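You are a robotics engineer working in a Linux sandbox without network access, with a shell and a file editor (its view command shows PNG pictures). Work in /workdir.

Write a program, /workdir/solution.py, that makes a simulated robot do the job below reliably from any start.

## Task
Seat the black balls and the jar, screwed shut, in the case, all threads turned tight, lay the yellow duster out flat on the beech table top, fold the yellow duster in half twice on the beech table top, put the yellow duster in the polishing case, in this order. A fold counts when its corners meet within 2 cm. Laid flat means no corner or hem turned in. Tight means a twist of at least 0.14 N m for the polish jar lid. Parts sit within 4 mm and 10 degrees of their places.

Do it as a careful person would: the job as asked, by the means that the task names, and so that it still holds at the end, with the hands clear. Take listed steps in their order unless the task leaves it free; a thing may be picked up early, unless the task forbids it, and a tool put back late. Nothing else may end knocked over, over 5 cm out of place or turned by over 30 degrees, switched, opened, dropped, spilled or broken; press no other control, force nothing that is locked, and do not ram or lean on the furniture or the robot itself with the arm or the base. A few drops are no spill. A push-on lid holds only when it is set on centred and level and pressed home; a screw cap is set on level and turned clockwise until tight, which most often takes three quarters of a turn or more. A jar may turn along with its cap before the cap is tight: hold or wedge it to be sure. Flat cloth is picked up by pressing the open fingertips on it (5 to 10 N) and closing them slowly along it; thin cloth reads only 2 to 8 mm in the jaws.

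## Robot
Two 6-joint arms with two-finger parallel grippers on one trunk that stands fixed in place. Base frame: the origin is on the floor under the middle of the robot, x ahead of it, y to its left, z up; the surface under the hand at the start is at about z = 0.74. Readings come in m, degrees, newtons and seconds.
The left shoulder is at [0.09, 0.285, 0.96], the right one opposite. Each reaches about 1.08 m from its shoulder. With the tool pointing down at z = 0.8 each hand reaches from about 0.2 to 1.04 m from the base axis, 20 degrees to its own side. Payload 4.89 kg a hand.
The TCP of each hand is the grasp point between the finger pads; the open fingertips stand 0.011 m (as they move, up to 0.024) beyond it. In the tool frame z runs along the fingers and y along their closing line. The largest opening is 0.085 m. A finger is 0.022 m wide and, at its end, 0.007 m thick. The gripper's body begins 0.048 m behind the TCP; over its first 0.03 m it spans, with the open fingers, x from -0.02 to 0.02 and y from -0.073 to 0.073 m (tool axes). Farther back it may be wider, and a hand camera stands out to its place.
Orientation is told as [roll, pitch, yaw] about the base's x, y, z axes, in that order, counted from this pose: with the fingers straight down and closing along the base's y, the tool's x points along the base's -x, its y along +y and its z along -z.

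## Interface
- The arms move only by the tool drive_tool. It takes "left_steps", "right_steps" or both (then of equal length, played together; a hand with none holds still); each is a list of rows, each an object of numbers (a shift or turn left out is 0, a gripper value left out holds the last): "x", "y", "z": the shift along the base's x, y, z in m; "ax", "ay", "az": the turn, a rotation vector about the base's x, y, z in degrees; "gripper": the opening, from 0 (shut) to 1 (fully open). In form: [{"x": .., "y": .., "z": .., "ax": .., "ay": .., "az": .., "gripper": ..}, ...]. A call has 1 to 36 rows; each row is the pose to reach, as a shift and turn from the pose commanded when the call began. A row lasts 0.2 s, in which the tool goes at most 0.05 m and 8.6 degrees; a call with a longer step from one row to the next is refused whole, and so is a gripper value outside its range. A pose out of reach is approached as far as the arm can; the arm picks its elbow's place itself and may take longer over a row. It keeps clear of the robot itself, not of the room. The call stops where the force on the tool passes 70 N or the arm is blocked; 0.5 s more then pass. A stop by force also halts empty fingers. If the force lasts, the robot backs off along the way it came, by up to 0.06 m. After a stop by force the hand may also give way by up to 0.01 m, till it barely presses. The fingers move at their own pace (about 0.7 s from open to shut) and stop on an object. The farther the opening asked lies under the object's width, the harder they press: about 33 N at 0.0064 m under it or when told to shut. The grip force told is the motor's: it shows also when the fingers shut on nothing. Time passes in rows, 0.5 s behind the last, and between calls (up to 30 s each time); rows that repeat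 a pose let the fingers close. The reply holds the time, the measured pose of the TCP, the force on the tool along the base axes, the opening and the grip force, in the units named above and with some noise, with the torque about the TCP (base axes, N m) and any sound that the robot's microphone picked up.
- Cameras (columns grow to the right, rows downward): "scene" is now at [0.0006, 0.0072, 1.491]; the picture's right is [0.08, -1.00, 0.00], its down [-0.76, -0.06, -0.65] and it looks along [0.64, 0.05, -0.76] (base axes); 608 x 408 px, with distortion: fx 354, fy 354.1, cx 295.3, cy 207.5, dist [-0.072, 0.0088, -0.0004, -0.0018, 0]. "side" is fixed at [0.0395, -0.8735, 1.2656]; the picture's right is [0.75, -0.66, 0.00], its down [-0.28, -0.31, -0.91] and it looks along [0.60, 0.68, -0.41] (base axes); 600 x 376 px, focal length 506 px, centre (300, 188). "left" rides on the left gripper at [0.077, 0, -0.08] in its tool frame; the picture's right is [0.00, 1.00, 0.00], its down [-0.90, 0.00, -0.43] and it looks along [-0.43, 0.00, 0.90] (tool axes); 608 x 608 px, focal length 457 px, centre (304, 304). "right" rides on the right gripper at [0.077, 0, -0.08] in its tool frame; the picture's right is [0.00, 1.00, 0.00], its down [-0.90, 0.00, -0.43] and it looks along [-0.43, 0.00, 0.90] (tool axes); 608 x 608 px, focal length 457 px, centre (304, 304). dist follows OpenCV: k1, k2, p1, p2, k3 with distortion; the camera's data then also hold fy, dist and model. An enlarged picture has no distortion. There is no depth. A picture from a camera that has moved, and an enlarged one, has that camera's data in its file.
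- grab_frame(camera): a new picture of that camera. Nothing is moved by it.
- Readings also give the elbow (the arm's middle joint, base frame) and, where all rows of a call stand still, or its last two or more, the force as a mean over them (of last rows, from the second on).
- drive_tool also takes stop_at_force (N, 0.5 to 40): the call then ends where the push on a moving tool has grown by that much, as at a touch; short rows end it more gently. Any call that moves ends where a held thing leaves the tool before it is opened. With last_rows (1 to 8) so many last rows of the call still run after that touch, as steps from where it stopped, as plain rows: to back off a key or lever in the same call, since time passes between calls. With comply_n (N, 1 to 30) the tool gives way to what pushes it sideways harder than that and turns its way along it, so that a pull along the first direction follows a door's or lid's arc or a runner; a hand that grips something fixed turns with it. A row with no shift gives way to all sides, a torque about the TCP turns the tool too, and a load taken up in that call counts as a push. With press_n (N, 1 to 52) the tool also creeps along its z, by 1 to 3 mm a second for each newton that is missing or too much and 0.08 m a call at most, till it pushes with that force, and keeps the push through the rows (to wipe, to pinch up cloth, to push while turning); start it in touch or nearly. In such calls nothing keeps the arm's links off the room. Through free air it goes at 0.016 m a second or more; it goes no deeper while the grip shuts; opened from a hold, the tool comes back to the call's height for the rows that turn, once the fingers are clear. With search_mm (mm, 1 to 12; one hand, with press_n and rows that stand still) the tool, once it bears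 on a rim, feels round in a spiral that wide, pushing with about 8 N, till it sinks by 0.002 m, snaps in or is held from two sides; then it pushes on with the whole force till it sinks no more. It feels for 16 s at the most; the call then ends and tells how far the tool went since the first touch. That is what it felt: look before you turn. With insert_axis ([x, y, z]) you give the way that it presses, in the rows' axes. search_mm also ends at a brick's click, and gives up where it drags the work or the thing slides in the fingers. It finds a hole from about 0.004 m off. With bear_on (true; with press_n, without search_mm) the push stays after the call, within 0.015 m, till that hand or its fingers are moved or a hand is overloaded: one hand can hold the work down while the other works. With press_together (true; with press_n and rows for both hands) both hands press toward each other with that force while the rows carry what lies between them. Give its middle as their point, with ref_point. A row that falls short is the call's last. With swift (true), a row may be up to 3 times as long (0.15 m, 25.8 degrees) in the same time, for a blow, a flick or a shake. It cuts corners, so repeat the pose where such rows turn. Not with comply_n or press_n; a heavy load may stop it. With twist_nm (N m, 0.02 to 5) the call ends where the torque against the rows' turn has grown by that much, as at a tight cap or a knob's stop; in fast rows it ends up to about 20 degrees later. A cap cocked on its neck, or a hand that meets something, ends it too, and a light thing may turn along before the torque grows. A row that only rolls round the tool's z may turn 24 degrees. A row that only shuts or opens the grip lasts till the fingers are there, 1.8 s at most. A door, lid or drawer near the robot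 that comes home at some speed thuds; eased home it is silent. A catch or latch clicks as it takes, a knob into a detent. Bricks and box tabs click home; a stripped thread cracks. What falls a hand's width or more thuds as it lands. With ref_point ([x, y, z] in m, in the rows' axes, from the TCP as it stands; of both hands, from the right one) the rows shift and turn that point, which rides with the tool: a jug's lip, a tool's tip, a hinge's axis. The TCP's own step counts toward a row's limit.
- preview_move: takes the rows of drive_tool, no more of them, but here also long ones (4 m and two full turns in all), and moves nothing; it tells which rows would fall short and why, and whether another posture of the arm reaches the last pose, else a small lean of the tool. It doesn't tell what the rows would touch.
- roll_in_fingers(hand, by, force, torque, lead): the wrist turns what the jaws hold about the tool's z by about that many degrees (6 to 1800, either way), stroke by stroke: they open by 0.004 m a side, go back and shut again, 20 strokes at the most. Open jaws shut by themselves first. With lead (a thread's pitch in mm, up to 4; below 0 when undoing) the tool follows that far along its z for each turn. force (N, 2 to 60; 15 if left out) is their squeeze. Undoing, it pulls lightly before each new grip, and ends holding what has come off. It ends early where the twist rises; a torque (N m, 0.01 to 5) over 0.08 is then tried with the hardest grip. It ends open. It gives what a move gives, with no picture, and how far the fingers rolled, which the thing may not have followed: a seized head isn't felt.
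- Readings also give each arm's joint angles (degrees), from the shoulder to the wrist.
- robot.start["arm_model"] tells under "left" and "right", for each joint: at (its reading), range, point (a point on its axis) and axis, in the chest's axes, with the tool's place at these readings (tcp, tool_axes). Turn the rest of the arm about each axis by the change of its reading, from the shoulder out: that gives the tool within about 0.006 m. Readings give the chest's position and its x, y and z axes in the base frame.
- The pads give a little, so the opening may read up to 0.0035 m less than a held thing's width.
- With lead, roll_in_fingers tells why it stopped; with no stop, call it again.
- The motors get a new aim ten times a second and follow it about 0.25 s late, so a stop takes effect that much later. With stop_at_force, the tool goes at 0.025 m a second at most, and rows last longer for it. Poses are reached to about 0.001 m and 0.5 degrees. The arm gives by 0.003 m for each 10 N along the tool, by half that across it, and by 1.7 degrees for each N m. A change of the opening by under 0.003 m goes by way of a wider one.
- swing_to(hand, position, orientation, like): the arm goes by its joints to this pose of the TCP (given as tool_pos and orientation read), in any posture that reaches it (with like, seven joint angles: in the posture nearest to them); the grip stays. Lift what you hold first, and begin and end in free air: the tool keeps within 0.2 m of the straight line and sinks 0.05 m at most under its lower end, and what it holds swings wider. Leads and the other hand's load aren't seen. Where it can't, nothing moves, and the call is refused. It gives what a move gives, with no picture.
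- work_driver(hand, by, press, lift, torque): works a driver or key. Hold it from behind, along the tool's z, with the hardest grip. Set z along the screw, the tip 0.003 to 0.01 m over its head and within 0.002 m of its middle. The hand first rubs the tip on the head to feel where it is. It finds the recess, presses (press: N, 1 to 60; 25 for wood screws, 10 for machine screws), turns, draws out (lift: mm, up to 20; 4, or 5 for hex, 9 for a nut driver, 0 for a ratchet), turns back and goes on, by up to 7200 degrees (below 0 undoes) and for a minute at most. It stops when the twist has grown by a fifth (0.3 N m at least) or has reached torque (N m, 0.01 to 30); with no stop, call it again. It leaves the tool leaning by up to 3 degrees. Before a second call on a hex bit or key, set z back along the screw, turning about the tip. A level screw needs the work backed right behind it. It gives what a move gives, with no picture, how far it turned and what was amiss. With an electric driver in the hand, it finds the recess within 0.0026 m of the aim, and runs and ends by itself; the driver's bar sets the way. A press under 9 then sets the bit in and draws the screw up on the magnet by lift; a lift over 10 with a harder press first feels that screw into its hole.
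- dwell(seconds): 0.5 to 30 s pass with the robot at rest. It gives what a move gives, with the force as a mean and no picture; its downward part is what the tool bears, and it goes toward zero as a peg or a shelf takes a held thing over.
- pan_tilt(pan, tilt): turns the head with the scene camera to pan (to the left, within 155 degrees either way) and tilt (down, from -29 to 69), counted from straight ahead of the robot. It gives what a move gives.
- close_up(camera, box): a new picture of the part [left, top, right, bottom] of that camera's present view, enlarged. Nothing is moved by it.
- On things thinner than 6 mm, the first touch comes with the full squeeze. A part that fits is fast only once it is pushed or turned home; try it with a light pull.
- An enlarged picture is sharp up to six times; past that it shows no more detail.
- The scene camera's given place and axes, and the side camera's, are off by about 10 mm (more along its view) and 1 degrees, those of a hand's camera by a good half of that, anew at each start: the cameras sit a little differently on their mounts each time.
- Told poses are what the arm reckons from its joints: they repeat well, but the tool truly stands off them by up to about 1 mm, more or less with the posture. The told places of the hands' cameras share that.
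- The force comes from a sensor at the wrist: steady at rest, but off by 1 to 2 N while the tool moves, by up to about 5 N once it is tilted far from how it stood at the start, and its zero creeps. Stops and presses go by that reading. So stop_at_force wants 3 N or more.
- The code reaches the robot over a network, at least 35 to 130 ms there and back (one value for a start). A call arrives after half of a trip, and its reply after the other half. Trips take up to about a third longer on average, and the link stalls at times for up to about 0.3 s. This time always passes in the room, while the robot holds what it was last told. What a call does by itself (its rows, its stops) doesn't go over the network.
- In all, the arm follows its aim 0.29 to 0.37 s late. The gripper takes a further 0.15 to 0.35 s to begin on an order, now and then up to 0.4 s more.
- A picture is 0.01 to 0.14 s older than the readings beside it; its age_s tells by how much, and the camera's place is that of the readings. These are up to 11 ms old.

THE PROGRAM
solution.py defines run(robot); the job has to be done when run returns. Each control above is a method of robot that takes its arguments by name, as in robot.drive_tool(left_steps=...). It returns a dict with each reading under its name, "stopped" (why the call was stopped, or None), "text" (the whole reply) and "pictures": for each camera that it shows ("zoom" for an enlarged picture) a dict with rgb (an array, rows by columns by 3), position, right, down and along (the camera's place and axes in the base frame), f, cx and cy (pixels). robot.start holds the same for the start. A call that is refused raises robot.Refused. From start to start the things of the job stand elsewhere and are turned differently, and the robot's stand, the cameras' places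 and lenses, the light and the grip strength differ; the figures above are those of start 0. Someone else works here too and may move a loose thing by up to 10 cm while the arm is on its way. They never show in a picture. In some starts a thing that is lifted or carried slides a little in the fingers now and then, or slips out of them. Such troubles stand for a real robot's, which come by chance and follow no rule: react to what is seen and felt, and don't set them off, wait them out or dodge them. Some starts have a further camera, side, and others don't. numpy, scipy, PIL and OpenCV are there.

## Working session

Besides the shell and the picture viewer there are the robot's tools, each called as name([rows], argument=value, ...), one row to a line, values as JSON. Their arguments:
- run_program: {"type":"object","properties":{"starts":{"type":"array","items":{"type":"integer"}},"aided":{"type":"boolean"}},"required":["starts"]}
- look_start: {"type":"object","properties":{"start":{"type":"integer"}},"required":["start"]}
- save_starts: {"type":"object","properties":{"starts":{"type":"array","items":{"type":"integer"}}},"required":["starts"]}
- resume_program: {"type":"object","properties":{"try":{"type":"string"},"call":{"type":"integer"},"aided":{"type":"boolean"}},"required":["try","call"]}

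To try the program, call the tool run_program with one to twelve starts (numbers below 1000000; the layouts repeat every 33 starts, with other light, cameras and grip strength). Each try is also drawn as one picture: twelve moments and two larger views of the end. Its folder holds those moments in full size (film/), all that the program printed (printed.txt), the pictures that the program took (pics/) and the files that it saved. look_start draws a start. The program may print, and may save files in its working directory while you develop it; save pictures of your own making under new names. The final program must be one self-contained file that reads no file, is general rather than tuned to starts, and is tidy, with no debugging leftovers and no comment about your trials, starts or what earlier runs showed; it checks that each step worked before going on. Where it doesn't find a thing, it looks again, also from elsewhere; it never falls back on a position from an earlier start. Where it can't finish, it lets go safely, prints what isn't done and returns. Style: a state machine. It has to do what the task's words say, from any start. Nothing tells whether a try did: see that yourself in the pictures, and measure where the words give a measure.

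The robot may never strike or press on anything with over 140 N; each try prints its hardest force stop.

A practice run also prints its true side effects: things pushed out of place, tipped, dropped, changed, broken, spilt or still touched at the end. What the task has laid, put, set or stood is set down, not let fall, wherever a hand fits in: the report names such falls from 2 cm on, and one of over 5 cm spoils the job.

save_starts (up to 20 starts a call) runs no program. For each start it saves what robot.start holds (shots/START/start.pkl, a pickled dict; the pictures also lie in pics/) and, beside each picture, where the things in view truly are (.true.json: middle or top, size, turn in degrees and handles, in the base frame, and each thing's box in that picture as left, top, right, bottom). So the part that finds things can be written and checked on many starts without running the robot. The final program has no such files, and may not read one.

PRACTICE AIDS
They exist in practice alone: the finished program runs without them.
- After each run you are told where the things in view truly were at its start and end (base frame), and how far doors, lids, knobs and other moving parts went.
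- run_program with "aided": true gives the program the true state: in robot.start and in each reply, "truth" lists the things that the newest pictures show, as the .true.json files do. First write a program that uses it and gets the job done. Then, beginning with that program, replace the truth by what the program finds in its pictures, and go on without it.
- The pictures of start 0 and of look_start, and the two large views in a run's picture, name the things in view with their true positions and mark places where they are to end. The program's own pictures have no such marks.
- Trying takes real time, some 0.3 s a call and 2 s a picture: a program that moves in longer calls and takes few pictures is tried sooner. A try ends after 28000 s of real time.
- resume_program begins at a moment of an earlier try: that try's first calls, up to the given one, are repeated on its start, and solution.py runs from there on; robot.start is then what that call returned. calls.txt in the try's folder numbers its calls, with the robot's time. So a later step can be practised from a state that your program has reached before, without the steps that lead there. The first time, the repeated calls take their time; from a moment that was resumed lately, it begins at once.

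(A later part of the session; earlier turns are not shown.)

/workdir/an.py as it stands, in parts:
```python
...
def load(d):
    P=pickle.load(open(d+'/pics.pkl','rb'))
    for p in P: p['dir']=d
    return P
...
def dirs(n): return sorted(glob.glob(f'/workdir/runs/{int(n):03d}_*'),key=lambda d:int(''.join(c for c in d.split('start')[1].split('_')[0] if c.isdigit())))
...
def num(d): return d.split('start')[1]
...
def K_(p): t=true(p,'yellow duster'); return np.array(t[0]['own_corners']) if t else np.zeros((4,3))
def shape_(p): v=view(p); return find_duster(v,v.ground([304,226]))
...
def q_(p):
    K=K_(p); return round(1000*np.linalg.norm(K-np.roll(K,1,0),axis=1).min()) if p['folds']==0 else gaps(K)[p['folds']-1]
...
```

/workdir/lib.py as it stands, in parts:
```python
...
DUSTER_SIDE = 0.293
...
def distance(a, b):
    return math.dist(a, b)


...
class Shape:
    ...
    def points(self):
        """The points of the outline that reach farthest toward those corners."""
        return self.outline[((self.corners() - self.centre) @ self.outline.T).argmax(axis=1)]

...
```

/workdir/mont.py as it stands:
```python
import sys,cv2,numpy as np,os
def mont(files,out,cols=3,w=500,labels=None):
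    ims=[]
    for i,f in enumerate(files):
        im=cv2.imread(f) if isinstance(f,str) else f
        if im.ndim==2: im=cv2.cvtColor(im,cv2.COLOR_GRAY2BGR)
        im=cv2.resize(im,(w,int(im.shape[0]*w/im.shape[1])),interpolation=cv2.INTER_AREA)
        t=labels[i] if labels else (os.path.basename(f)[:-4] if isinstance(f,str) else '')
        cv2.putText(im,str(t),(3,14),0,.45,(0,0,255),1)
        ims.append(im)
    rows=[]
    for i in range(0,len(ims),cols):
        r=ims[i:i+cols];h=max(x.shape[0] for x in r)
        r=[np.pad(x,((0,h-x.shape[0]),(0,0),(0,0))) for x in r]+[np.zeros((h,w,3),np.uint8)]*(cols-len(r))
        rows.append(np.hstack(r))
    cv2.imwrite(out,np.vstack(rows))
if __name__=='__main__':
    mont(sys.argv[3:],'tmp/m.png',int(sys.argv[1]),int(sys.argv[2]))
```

```bash
cd /workdir && cat tmp/h3.py; N=58 python3 - < tmp/h3.py; cat an.py | head -80
```

```text
from an import *
N=int(os.environ.get('N',58))
ims=[];lab=[]
for d in dirs(N):
    A=load(d)
    for i,p in enumerate(A):
        if p.get('op')=='fold1':
            t=true(p,'yellow duster')[0]; c=cstate(p)
            print(num(d),p['n'],q_(p),t['lies_open'],t['top_z'],[x[:3] for x in c],np.round(p['sides']*1000))
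            if max(x[0] for x in c)>=9 or max(x[1] for x in c)>=8: ims+=[top(p,.17)]; lab+=['%s #%d'%(num(d),p['n'])]
mont(ims,'tmp/m.png',5,340,lab)
198 399 289 0.98 0.754 [(8, 0, 2), (6, 1, 2), (4, 4, 5), (0, 0, 3)] [288. 289. 292. 294.]
200 294 289 0.98 0.749 [(7, 8, 7), (11, 1, 4), (7, 0, 1), (3, 0, 2)] [289. 290. 293. 293.]
200 464 290 0.99 0.747 [(4, 0, 4), (3, 0, 3), (2, 2, 3), (6, 2, 3)] [291. 293. 295. 295.]
202 276 287 0.98 0.75 [(7, 8, 8), (4, 0, 5), (2, 0, 1), (2, 0, 1)] [289. 291. 292. 296.]
205 319 289 0.97 0.749 [(4, 0, -1), (3, 8, 1), (4, 1, 4), (2, 0, 5)] [287. 290. 294. 296.]
208 222 286 1.0 0.75 [(3, 0, 4), (6, 9, 3), (1, 1, 2), (3, 0, 5)] [291. 291. 296. 297.]
211 296 277 0.97 0.75 [(2, 0, 3), (2, 0, 2), (6, 0, 4), (14, 0, 7)] [290. 290. 291. 292.]
214 203 286 0.98 0.75 [(1, 0, 3), (3, 1, 3), (3, 0, 4), (9, 4, 5)] [290. 292. 293. 295.]
217 257 289 0.99 0.748 [(4, 0, 7), (3, 0, 5), (4, 0, -1), (3, 0, 4)] [291. 293. 294. 296.]
220 272 280 0.96 0.748 [(13, 3, -2), (11, 1, 7), (2, 0, 5), (4, 0, 4)] [284. 286. 288. 293.]
220 463 287 0.99 0.748 [(3, 0, 5), (2, 2, 1), (2, 0, 3), (7, 0, 6)] [289. 290. 290. 297.]
223 397 286 0.99 0.75 [(2, 2, -2), (7, 9, 6), (4, 2, 5), (2, 1, 0)] [291. 292. 292. 297.]
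226 310 288 0.99 0.748 [(4, 2, 7), (1, 0, 3), (2, 0, 4), (6, 6, 5)] [289. 291. 293. 297.]
226 482 290 0.99 0.751 [(4, 0, 1), (1, 3, 2), (6, 10, 7), (2, 0, 1)] [288. 289. 291. 294.]
229 275 284 0.97 0.754 [(3, 0, 0), (7, 11, 5), (2, 0, 3), (1, 0, 2)] [289. 291. 292. 294.]
import sys,pickle,glob,json,os
sys.path.insert(0,'/workdir')
from lib import *
from mont import mont
def load(d):
    P=pickle.load(open(d+'/pics.pkl','rb'))
    for p in P: p['dir']=d
    return P
def view(p):
    q=dict(p['pic']);q['rgb']=cv2.imdecode(q['rgb'],1)
    return View(q) if p['pose'] is None else View.of_hand(q,p['pose'],p['mount'])
def dirs(n): return sorted(glob.glob(f'/workdir/runs/{int(n):03d}_*'),key=lambda d:int(''.join(c for c in d.split('start')[1].split('_')[0] if c.isdigit())))
def true(p,name,key='centre'): return [t for t in (p['truth'] or []) if t['name']==name and key in t]
def top(p,half=0.22,mark=True):
    v=view(p);c=v.ground([304,226]);s=find_duster(v,c)
    if s: c=s.centre
    pl=Plan(v,c,half,0.001,0.002);im=pl.rgb[...,::-1].copy()
    if mark:
        for t in true(p,'yellow duster'):
            for k in t['own_corners']: cv2.circle(im,tuple(map(int,pl.to_cells(v.ground(v.project(np.array(k)),0.002)))),3,(255,0,0),-1)
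        for k in p.get('picks',[]): cv2.circle(im,tuple(map(int,pl.to_cells(k))),9,(0,0,255),2)
    return np.ascontiguousarray(im.transpose(1,0,2)[::-1,::-1])
def states(n,cols=6,w=160,sel=None):
    ims=[];lab=[]
    for d in dirs(n):
        s=d.split('start')[1]
        if sel and s not in sel: continue
        P=[p for p in load(d) if p['tag']=='duster']
        r=[top(p) for p in P];l=[f"{s} #{p['n']}" for p in P]
        k=-len(r)%cols;ims+=r+[np.zeros((10,10,3),'u1')]*k;lab+=l+['']*k
    return ims,lab
def num(d): return d.split('start')[1]
def gaps(K):
    D=cdist(K,K)*1000; return round(min(max(D[0,1],D[2,3]),max(D[0,3],D[1,2]))),round(D.max())
def steps(n,keep=lambda s:True,cols=12,w=150,half=0.2,sel=None):
    ims=[];lab=[]
    for d in dirs(n):
        if not os.path.exists(d+'/pics.pkl') or sel and int(num(d)) not in sel: continue
        P=[p for p in load(d) if 'step' in p and keep(p['step'])]
        r=[top(p,half) for p in P];l=[]
        for p in P:
            t=true(p,'yellow duster'); l.append(f"{num(d)} {p['step']} "+(f"{t[0]['lies_open']} "+('' if p['step'][0]=='s' else str(gaps(t[0]['own_corners'])[t[0]['lies_open']<.38])) if t else ''))
        k=-len(r)%cols;ims+=r+[np.zeros((10,10,3),'u1')]*k;lab+=l+['']*k
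    mont(ims,'tmp/m.png',cols,w,lab)
def seq(n,keep=lambda s:True,cols=17,w=115,half=0.19,sel=None):
    ims=[];lab=[]
    for d in dirs(n):
        if not os.path.exists(d+'/pics.pkl') or sel and int(num(d)) not in sel: continue
        P=[p for p in load(d) if p['tag']=='duster' and keep(p)]
        r=[top(p,half) for p in P];l=[]
        for i,p in enumerate(P):
            op=p.get('op','')
            l.append((num(d)+' ' if i==0 else '')+(p.get('variant','pair')+'f'*bool(p.get('flips'))+'s'*('stretch' in p) if op=='pair' else op)+'!'*('setback' in p)+'L'*(min(p.get('widths2',[1]))<.0007))
        k=-len(r)%cols;ims+=r+[np.zeros((10,10,3),'u1')]*k;lab+=l+['']*k
    mont(ims,'tmp/m.png',cols,w,lab)
def K_(p): t=true(p,'yellow duster'); return np.array(t[0]['own_corners']) if t else np.zeros((4,3))
def shape_(p): v=view(p); return find_duster(v,v.ground([304,226]))
def seq(n,keep=lambda s:True,cols=17,w=115,half=0.19,sel=None,pad=True):
    ims=[];lab=[]
    for d in dirs(n):
        if not os.path.exists(d+'/pics.pkl') or sel and int(num(d)) not in sel: continue
        P=[p for p in load(d) if p['tag']=='duster' and keep(p)]
        r=[top(p,half) for p in P];l=[(num(d)+' ' if i==0 else '')+p.get('op','')+'!'*('setback' in p) for i,p in enumerate(P)]
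        k=-len(r)%cols*pad;ims+=r+[np.zeros((10,10,3),'u1')]*k;lab+=l+['']*k
    mont(ims,'tmp/m.png',cols,w,lab)
def q_(p):
    K=K_(p); return round(1000*np.linalg.norm(K-np.roll(K,1,0),axis=1).min()) if p['folds']==0 else gaps(K)[p['folds']-1]
def report(n):
    for d in dirs(n):
        if not os.path.exists(d+'/pics.pkl'): print(num(d),'none'); continue
        P=[p for p in load(d) if p['tag']=='duster']
        print(num(d),' '.join('%s %s%s'%(q_(p) if p['truth'] else '',p.get('op','-'),'!'*('setback' in p)) for p in P))
        T=Counter(l.strip().replace('Setback in ','')[:95] for l in open(d+'/printed.txt')); print('    ',' | '.join(f'{v}x {k}' for k,v in T.items()))
def cstate(p):
    if 'cs' not in p:
        s=shape_(p); K=K_(p); p['cs']=None
        if s and s.cover>.86 and K.any():
            C=s.corners(); j=cdist(K[:,:2],C).argmin(1)
            if len(set(j))==4: p['cs']=[(round(1000*distance(k[:2],C[i])),round(1000*(k[2]-.741)),round(-1000*depth_in(s.outline,C[i])),C[i]) for k,i in zip(K,j)]
    return p['cs']
```

```bash
cd /workdir && cat src/g_parts.py
```

```text
# ---------------------------------------------------------------- balls, jar and lid

Grasp = namedtuple("Grasp", "hand yaw seat_yaw pitch offset")
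SNUG, TIGHT, UNDO = 0.18, 0.26, 0.42
LAST_TURN = 18


def half_stroke(pitch):
    """How far either way a hand swings round the lid; pitched, it soon upsets its own torque reading."""
    return np.clip(360 / max(pitch, 1), 15, 40)


class Packer:
    """Seats the balls and the jar in the case and screws the lid on."""

    def __init__(self, bench):
        self.bench, self.rig = bench, bench.rig
        self.misled = []

    def seats(self, part):
        return self.bench.case.to_base(SOCKETS_AT if part is BALL else [POCKET_AT])

    def free_seats(self, view, part):
        foot = part.seated - THREAD_DEPTH * (part is LID)
        return [seat for seat in self.seats(part)
                if all(distance(place, seat) > part.play for place in find_marks(view, part, seat, 0.04, foot))]

    def loose(self, view, part, centre, half):
        """The places, as (x, y, height of the foot), of such parts that are not in their seats."""
        bench, places = self.bench, []
        for seen in find_marks(view, part, centre, half):
            pixel = view.project(above(seen, part.mark))
            local = bench.case.to_local(view.ground(pixel, CASE_HEIGHT + part.mark))
            if (abs(local - TRAY_AT) < TRAY_HALF).all():
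                foot = CASE_FLOOR
            elif (abs(local) < CASE_HALF).all():
                foot = CASE_HEIGHT
            else:
                foot = REST_LIFT if part is BALL and on_rest(view, seen) else 0.0
            place = view.ground(pixel, foot + part.mark)
            in_seat = cdist([view.ground(pixel, part.seated + part.mark)], self.seats(part)).min() < part.play
            false = sum(distance(place, point) < 0.008 for point in self.misled) >= 2
            if not in_seat and not false and distance(bench.on_table(place, 0.0), place) < 0.01:
                places.append(np.r_[place, foot])
        return places

    def find(self, part):
        """A loose part's place, with a close view of it."""
        bench = self.bench
        for wide in bench.search_views():
            for rough in self.loose(wide, part, wide.ground(wide.centre), 0.5):
                view = bench.overview(rough, 0.26)
                DBG.pics[-1]["tag"] = "find " + part.name  #DBG
                places = self.loose(view, part, rough, 0.14)
                if places:
                    return places[0], view
        self.misled = []
        raise Missing(f"no loose {part.name} is in sight")

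    @staticmethod
    def holding(part, place, yaw, pitch, offset=0.0):
        """The pose in which the fingers hold a part whose foot is at this place."""
        tips = above(place[:2] + offset * heading(yaw), place[2] + part.tips + FINGER_HALF_WIDTH * np.sin(np.radians(pitch)))
        return pose_with(UP * tip_length(part.width), tips, yaw, pitch * heading(yaw))

    def room_around(self, part, place, view):
        """A function that tells how far points lie from whatever stands beside a part."""
        case = self.bench.case
        plan = Plan(view, place, 0.1, 0.001, place[2] + 0.006)
        body = np.vstack([above(ring(place, part.width * 0.58 + 0.004), place[2] + rise) for rise in (0, part.height)])
        others = plan.seen & ((abs(plan.red - 0.05) > 0.18) | (abs(plan.yellow - 0.02) > 0.22)) & (plan.red > -0.5)
        others &= ~plan.inside(hull(view.ground(view.project(body), place[2] + 0.006)))
        others = ndimage.binary_opening(others | (plan.red < -0.5) & (place[2] != REST_LIFT), iterations=2)
        if place[2] + part.tips < CASE_HEIGHT:
            tray = plan.inside(case.to_base(TRAY_AT + rectangle(TRAY_HALF)))
            others |= plan.inside(case.to_base(rectangle(CASE_HALF))) & ~tray
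        room = (ndimage.distance_transform_edt(~others) - ndimage.distance_transform_edt(others)) * plan.scale
        return lambda points: plan.at(room, points)

    def least_pitch(self, arm, part, start, end):
        """The pitch that an arm needs to hold a part at two places, each given with its yaw, or None."""
        for pitch in range(0, 31, 2):
            swings = (half_stroke(pitch), -half_stroke(pitch) - LAST_TURN) if part is LID else (0,)
            stations = [start] + [(end[0], end[1] + swing) for swing in swings]
            if all(arm.spare(raised(self.holding(part, *station, pitch), rise)) >= 0
                   for station in stations for rise in (0, 0.06 * (station is start or part is not LID))):
                return pitch
        return None

    def plan_grasp(self, part, place, seat, view):
        """The grasp that has room for the fingers and reaches both the part and its seat with the least pitch."""
        room, case = self.room_around(part, place, view), self.bench.case
        fingers = np.array([(x, side * (part.width / 2 + y)) for x in np.linspace(-1, 1, 5) * FINGER_HALF_WIDTH
                            for y in (0.002, 0.008, 0.014, 0.02) for side in (1, -1)])
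        corner, step = (jar_corner(view, place), 60) if part is JAR else (case.angle, 15)
        choices = []
        for (hand, arm), angle in itertools.product(self.rig.arms.items(), range(0, 360, step)):
            turn = wrap(corner + angle - arm.azimuth(place))
            yaw, out = arm.azimuth(place) + turn, arm.azimuth(seat)
            seat_yaw = out + (LAST_TURN / 2 if part is LID else wrap(case.angle - out, 60))
            pitch = self.least_pitch(arm, part, (place, yaw), (seat, seat_yaw))
            if pitch is not None:
                for offset in (0.0, 0.0065, -0.0065) if part is BALL else (0.0,):
                    clear = room(Frame(place[:2], yaw).to_base(fingers + (offset, 0))).min()
                    cost = pitch / 10 + abs(turn) / 120 + distance(arm.base[:2], seat[:2]) + 220 * abs(offset)
                    choices.append((cost - 200 * min(clear, 0.015) + 5 * (clear <= 0),
                                    Grasp(hand, yaw, seat_yaw, pitch, offset)))
        if not choices:
            raise Setback(f"the {part.name} is out of reach")
        return min(choices)[1]

    def pick(self, part, seat):
        """Closes a hand on a loose part; returns the grasp and the part's place."""
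        rig = self.rig
        place, view = self.find(part)
        grasp = self.plan_grasp(part, place, seat, view)
        hand = grasp.hand
        DBG.log("grasp", part.name, place, *grasp)  #DBG
        rig.travel({hand: raised(self.holding(part, place, grasp.yaw, grasp.pitch), 0.06)}, width=part.width + 0.016)
        places = self.loose(rig.view(hand), part, place, 0.06)
        DBG.pics[-1]["tag"] = "hover " + part.name; DBG.log("hover", *places)  #DBG
        if not places or distance(places[0], place) > 0.004:
            self.misled.append(place[:2])
            raise Setback(f"the {part.name} is no longer where it was seen")
        self.close_on(hand, part, self.holding(part, places[0], grasp.yaw, grasp.pitch, grasp.offset))
        return grasp, places[0]

    def close_on(self, hand, part, pose):
        """Lowers the open fingers round a part, feeling for what is in their way, and shuts them."""
        rig = self.rig
        rig.move(hand, raised(pose, 0.03), pace=0.02)
        if rig.follow({hand: [pose]}, pace=0.004, stop_at_force=5):
            if rig.pose(hand)[2] > pose[2] + 0.004:
                raise Setback(f"the fingers met something beside the {part.name}")
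            rig.move(hand, raised(rig.pose(hand), 0.001))
        rig.grip([hand], part.width + 0.006, part.width, 0, 0)
        self.check_hold(hand, part)

    def check_hold(self, hand, part):
        if not -0.0045 < self.rig.width(hand) - part.width < 0.003:
            raise Setback(f"the {part.name} is not held as it should be")

    def carry(self, part, grasp, place, goal):
        """Takes a held part from its place to another, gently and just clear of what may stand on the way."""
        rig, case = self.rig, self.bench.case
        tall = [(socket, BALL_RADIUS, BALL.seated + BALL.height) for socket in SOCKETS_AT]
        tall += [] if part is JAR else [(POCKET_AT, 0.025, JAR.seated + JAR_HEIGHT)]

        def clearance(local):
            heights = [height for centre, radius, height in tall
                       if distance(local, centre) < radius + part.width / 2 + 0.035]
            jar_may_be_loose = part is BALL and (abs(local) > CASE_HALF - 0.01).any()
            return max(max(heights, default=CASE_HEIGHT) + 0.007, (JAR_HEIGHT + 0.003) * jar_may_be_loose)

        points = np.linspace(place[:2], goal[:2], int(distance(place[:2], goal[:2]) / 0.015) + 2)
        yaws = np.linspace(rig.pose(grasp.hand)[3], grasp.seat_yaw, len(points))
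        stations = [(np.r_[point, clearance(case.to_local(point))], yaw) for point, yaw in zip(points, yaws)]
        way = [self.holding(part, *station, grasp.pitch, grasp.offset) for station in [*stations, (goal, yaws[-1])]]
        rig.move(grasp.hand, *way, pace=0.016)
        self.check_hold(grasp.hand, part)

    def bring(self, part, seat, rim):
        """Picks a part up and holds it just over its seat's rim; one that has slid is set aside instead."""
        goal = np.r_[seat, rim + 0.005]
        grasp, place = self.pick(part, goal)
        before = self.rig.view(grasp.hand)
        DBG.pics[-1]["tag"] = "held " + part.name  #DBG
        self.carry(part, grasp, place, goal)
        slide = slide_between(before, self.rig.view(grasp.hand), above(ring(place, part.radius + 0.002), place[2] + part.mark))
        DBG.pics[-1]["tag"] = "brought " + part.name  #DBG
        if slide > 4.5 and part is not BALL:
            self.set_aside(part, grasp, seat)
            raise Setback(f"the {part.name} slid in the fingers")
        return grasp

    def set_aside(self, part, grasp, seat):
        """Stands a part in the tray, where it can be gripped anew."""
        self.carry(part, grasp, seat, np.r_[self.bench.case.to_base(TRAY_AT + (0.03, 0)), CASE_FLOOR + 0.015])
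        self.rig.touch(grasp.hand, 0.025)
        self.leave(grasp.hand, part)

    def leave(self, hand, part):
        rig = self.rig
        rig.grip([hand], part.width + 0.004, part.width + 0.014)
        rig.move(hand, raised(rig.pose(hand), 0.04), pace=0.02)

    def seat_balls(self):
        """Seats one ball; tells whether both were in already."""
        free = self.free_seats(self.bench.see_case(), BALL)
        if free:
            hand = self.bring(BALL, free[0], CASE_HEIGHT).hand
            self.rig.touch(hand, 0.03)
            self.leave(hand, BALL)
        return not free

    def seat_jar(self):
        """Seats the jar; tells whether it was in already."""
        rig = self.rig
        free = self.free_seats(self.bench.see_case(), JAR)
        if not free:
            return True
        grasp = self.bring(JAR, free[0], CASE_HEIGHT)
        hand, home = grasp.hand, self.holding(JAR, np.r_[free[0], JAR.seated], grasp.seat_yaw, grasp.pitch)
        rig.touch(hand, 0.025, force=12)
        DBG.log("jar over home", rig.pose(hand)[:3] - home[:3])  #DBG
        if rig.pose(hand)[2] > home[2] + 0.006:
            rig.call("drive_tool", **{hand + "_steps": [{"z": 0.0}] * 4}, press_n=12, search_mm=4, insert_axis=[0, 0, -1])
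            DBG.log("jar over home", rig.pose(hand)[:3] - home[:3])  #DBG
        if rig.pose(hand)[2] > home[2] + 0.008:
            self.set_aside(JAR, grasp, place_of(TIP, rig.pose(hand)))
            raise Setback("the jar does not enter its pocket")
        self.leave(hand, JAR)
        return False

    def righting_plan(self, jar, foot):
        """The hand and the poses that take the fallen jar across its corners, lift it and bring its neck up."""
        choices, grip = [], UP * (tip_length(FALLEN_JAR.width) + FALLEN_JAR.tips - FALLEN_JAR.mark)
        stations = divided(np.array([(0, FALLEN_JAR.mark), (0, 0.05), (1, 0.05), (1, 0.03)]))
        for (hand, arm), (roll, lean), turn in itertools.product(self.rig.arms.items(), ((180, -28), (0, -58)),
                                                                 range(-150, 151, 30)):
            yaw = arm.azimuth(jar.origin) + wrap(jar.angle + roll - arm.azimuth(jar.origin))
            route = [pose_with(grip, above(jar.origin, foot + height), yaw + share * turn,
                               (lean + 86 * share) * heading(jar.angle + share * turn)) for share, height in stations]
            if min(map(arm.spare, route)) > 0 and all(arm.wrist_is_clear(pose, 0.1) for pose in route):
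                choices.append((abs(turn) - lean + 300 * distance(arm.base[:2], jar.origin), hand, route))
        if not choices:
            raise Setback("the fallen jar is out of reach")
        return min(choices, key=lambda choice: choice[0])[1:]

    def right_jar(self):
        """Stands the jar up where it has fallen over."""
        rig = self.rig
        place, view = self.find(FALLEN_JAR)
        hand, route = self.righting_plan(fallen_jar_frame(view, place), place[2])
        rig.travel({hand: raised(route[0], 0.06)}, width=FALLEN_JAR.width + 0.016)
        self.close_on(hand, FALLEN_JAR, route[0])
        rig.move(hand, *route[4:], pace=0.016)
        rig.touch(hand, 0.03)
        self.leave(hand, FALLEN_JAR)

    def swing(self, grasp, seat, turn, rows, **options):
        """Swings the hand round the jar's axis until it is turned this far from its middle posture."""
        yaws = np.linspace(self.rig.pose(grasp.hand)[3], grasp.seat_yaw + turn, rows + 1)[1:]
        way = [self.holding(LID, np.r_[seat, LID.seated + 0.001], yaw, grasp.pitch) for yaw in yaws]
        return self.rig.follow({grasp.hand: way}, **options)

    def stroke(self, grasp, seat, sense, twist):
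        """Grips the lid anew and turns it, clockwise for a sense of -1; tells how far, and if it came to a stop."""
        rig, hand, turn = self.rig, grasp.hand, sense * half_stroke(grasp.pitch)
        rig.grip([hand], LID.width + 0.012)
        self.swing(grasp, seat, -0.9 * turn, 12)
        self.swing(grasp, seat, -turn, 1)
        rig.grip([hand], LID.width, 0)
        self.check_hold(hand, LID)
        start = rig.pose(hand)[3]
        stopped = self.swing(grasp, seat, turn, 14, press_n=6, insert_axis=[0, 0, -1], twist_nm=twist)
        return abs(rig.pose(hand)[3] - start), bool(stopped)

    def tighten(self, grasp, seat):
        """Turns the lid on slowly, pressing so that the case stays put; tells whether the twist came to be tight."""
        lever = above(seat, LID.seated) - self.rig.pose(grasp.hand)[:3]
        rows = [{"az": -max(row, 0.0)} for row in range(-8, LAST_TURN + 1)]
        stopped = self.rig.call("drive_tool", **{grasp.hand + "_steps": rows}, ref_point=lever.tolist(),
                                press_n=16, insert_axis=[0, 0, -1], twist_nm=TIGHT)["stopped"]
        return "torque" in (stopped or "")

    def screw_lid(self):
        """Sets the lid on the jar, which the pocket keeps from turning, and screws it tight."""
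        rig = self.rig
        view = self.bench.see_case()
        seat, on_jar = self.seats(LID)[0], not self.free_seats(view, LID)
        if on_jar:
            place = np.r_[seat, LID.seated]
            grasp = self.plan_grasp(LID, place, place, view)
            rig.travel({grasp.hand: self.holding(LID, place, grasp.seat_yaw, grasp.pitch)}, 0.14, LID.width + 0.02)
        else:
            grasp = self.bring(LID, seat, JAR.seated + JAR_HEIGHT)
            rig.touch(grasp.hand, 0.014, force=8)
        turned, stroke = 0.0, 2 * half_stroke(grasp.pitch)
        for _ in range(int(800 / stroke)):
            turn, stopped = self.stroke(grasp, seat, -1, SNUG)
            turned += turn
            DBG.log("turned", turned, stopped)  #DBG
            if stopped and self.tighten(grasp, seat):
                break
            turned += LAST_TURN * stopped
        else:
            raise Setback("the lid does not come tight")
        if turned < 260 and not on_jar:
            for _ in range(int((turned + 120) / stroke)):
                self.stroke(grasp, seat, 1, UNDO)
            raise Setback("the lid came to a stop too early")
        self.leave(grasp.hand, LID)
        return not self.free_seats(self.bench.see_case(), LID)
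```

```bash
cd /workdir && cat > tmp/i1.py <<'E'
from an import *
def lack(s):
    P=s.points()
    return [round(1000*((DUSTER_SIDE-0.003)*(1 if (j-i)%2 else np.sqrt(2))-distance(*P[[i,j]]))) for i,j in ((0,1),(1,2),(2,3),(0,3),(0,2),(1,3))]
for d in dirs(58):
    A=[p for p in load(d) if p['tag']=='duster']
    for i,p in enumerate(A):
        if p.get('op') in('fold1','tug'):
            K=K_(p); tl=[round(1000*((DUSTER_SIDE-0.003)*(1 if (j-i)%2 else np.sqrt(2))-distance(*K[[i,j]]))) for i,j in ((0,1),(1,2),(2,3),(0,3),(0,2),(1,3))]
            print(num(d),p['n'],p['op'],lack(shape_(p)),'true',max(tl[:4]),max(tl[4:]), ('-> %s'%q_(A[i+1]) if p['op']=='fold1' and i+1<len(A) else ''))
E
python3 - < tmp/i1.py
```

```text
198 289 tug [0, -1, 31, 26, 7, 34] true 49 67 
198 359 tug [-3, 0, 20, 6, 6, 11] true 18 7 
198 389 tug [-1, 0, 1, 13, 3, 6] true 13 2 
198 399 fold1 [-3, -1, 3, 3, -1, 3] true 1 -1 -> 6
200 284 tug [11, 3, 0, 2, 1, 10] true 7 6 
200 294 fold1 [-1, 3, 1, 3, -2, 7] true 1 3 -> 12
200 415 tug [7, 2, 3, 4, 9, 2] true 3 4 
200 454 tug [3, 5, 14, 9, 1, 21] true 9 16 
200 464 fold1 [-2, -1, 3, 0, -2, 2] true 0 -2 -> 5
202 276 fold1 [2, 1, 7, -1, 5, 2] true 3 1 -> 15
205 309 tug [1, -1, 4, 10, 8, 2] true 9 5 
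205 319 fold1 [-1, -2, 4, 0, 5, -4] true 1 3 -> 13
208 212 tug [-2, 5, 10, 8, 18, -3] true 9 16 
208 222 fold1 [-3, -3, 5, 2, 3, -2] true 4 3 -> 11
211 253 tug [3, 6, 13, 4, -1, 20] true 17 31 
211 263 tug [0, -1, 10, 0, 2, 5] true 13 15 
211 274 tug [2, -1, 14, 2, 7, 5] true 15 13 
211 285 tug [3, -1, 11, 1, 8, 2] true 11 7 
211 296 fold1 [2, 0, 14, 0, 8, 3] true 13 10 -> 9
214 203 fold1 [1, 0, -1, 5, -2, 5] true 4 6 -> 8
217 247 tug [11, 8, 3, 1, 15, 1] true 8 12 
217 257 fold1 [6, 1, 0, -1, 3, 0] true 1 -1 -> 6
220 232 tug [9, 0, -2, 6, 1, 9] true 9 4 
220 242 tug [11, 0, -3, 3, -1, 10] true 9 4 
220 252 tug [11, 0, 1, 0, -1, 10] true 11 5 
220 262 tug [11, 0, 0, -1, -2, 9] true 10 5 
220 272 fold1 [11, 0, 2, -2, -2, 10] true 10 5 -> 9
220 424 tug [7, 12, 4, 0, 9, 7] true 10 5 
220 453 tug [13, 5, 5, 3, 13, 5] true 9 8 
220 463 fold1 [0, 1, 5, 4, 3, 4] true 3 0 -> 5
223 275 tug [10, -1, 1, -4, -3, 8] true 8 9 
223 286 tug [6, 0, 3, -2, -4, 9] true 7 10 
223 387 tug [11, 0, 18, 2, 3, 19] true 15 18 
223 397 fold1 [4, 1, 0, -3, 0, 1] true 4 2 -> 14
226 300 tug [19, 1, 2, 0, 12, 4] true 18 8 
226 310 fold1 [2, 3, 6, 3, 6, 3] true 2 1 -> 7
226 482 fold1 [2, 0, 0, 5, 3, 3] true 0 -2 -> 8
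229 265 tug [13, -1, 1, -2, 3, 5] true 12 3 
229 275 fold1 [7, 0, 2, -3, 0, 5] true 6 3 -> 18
```

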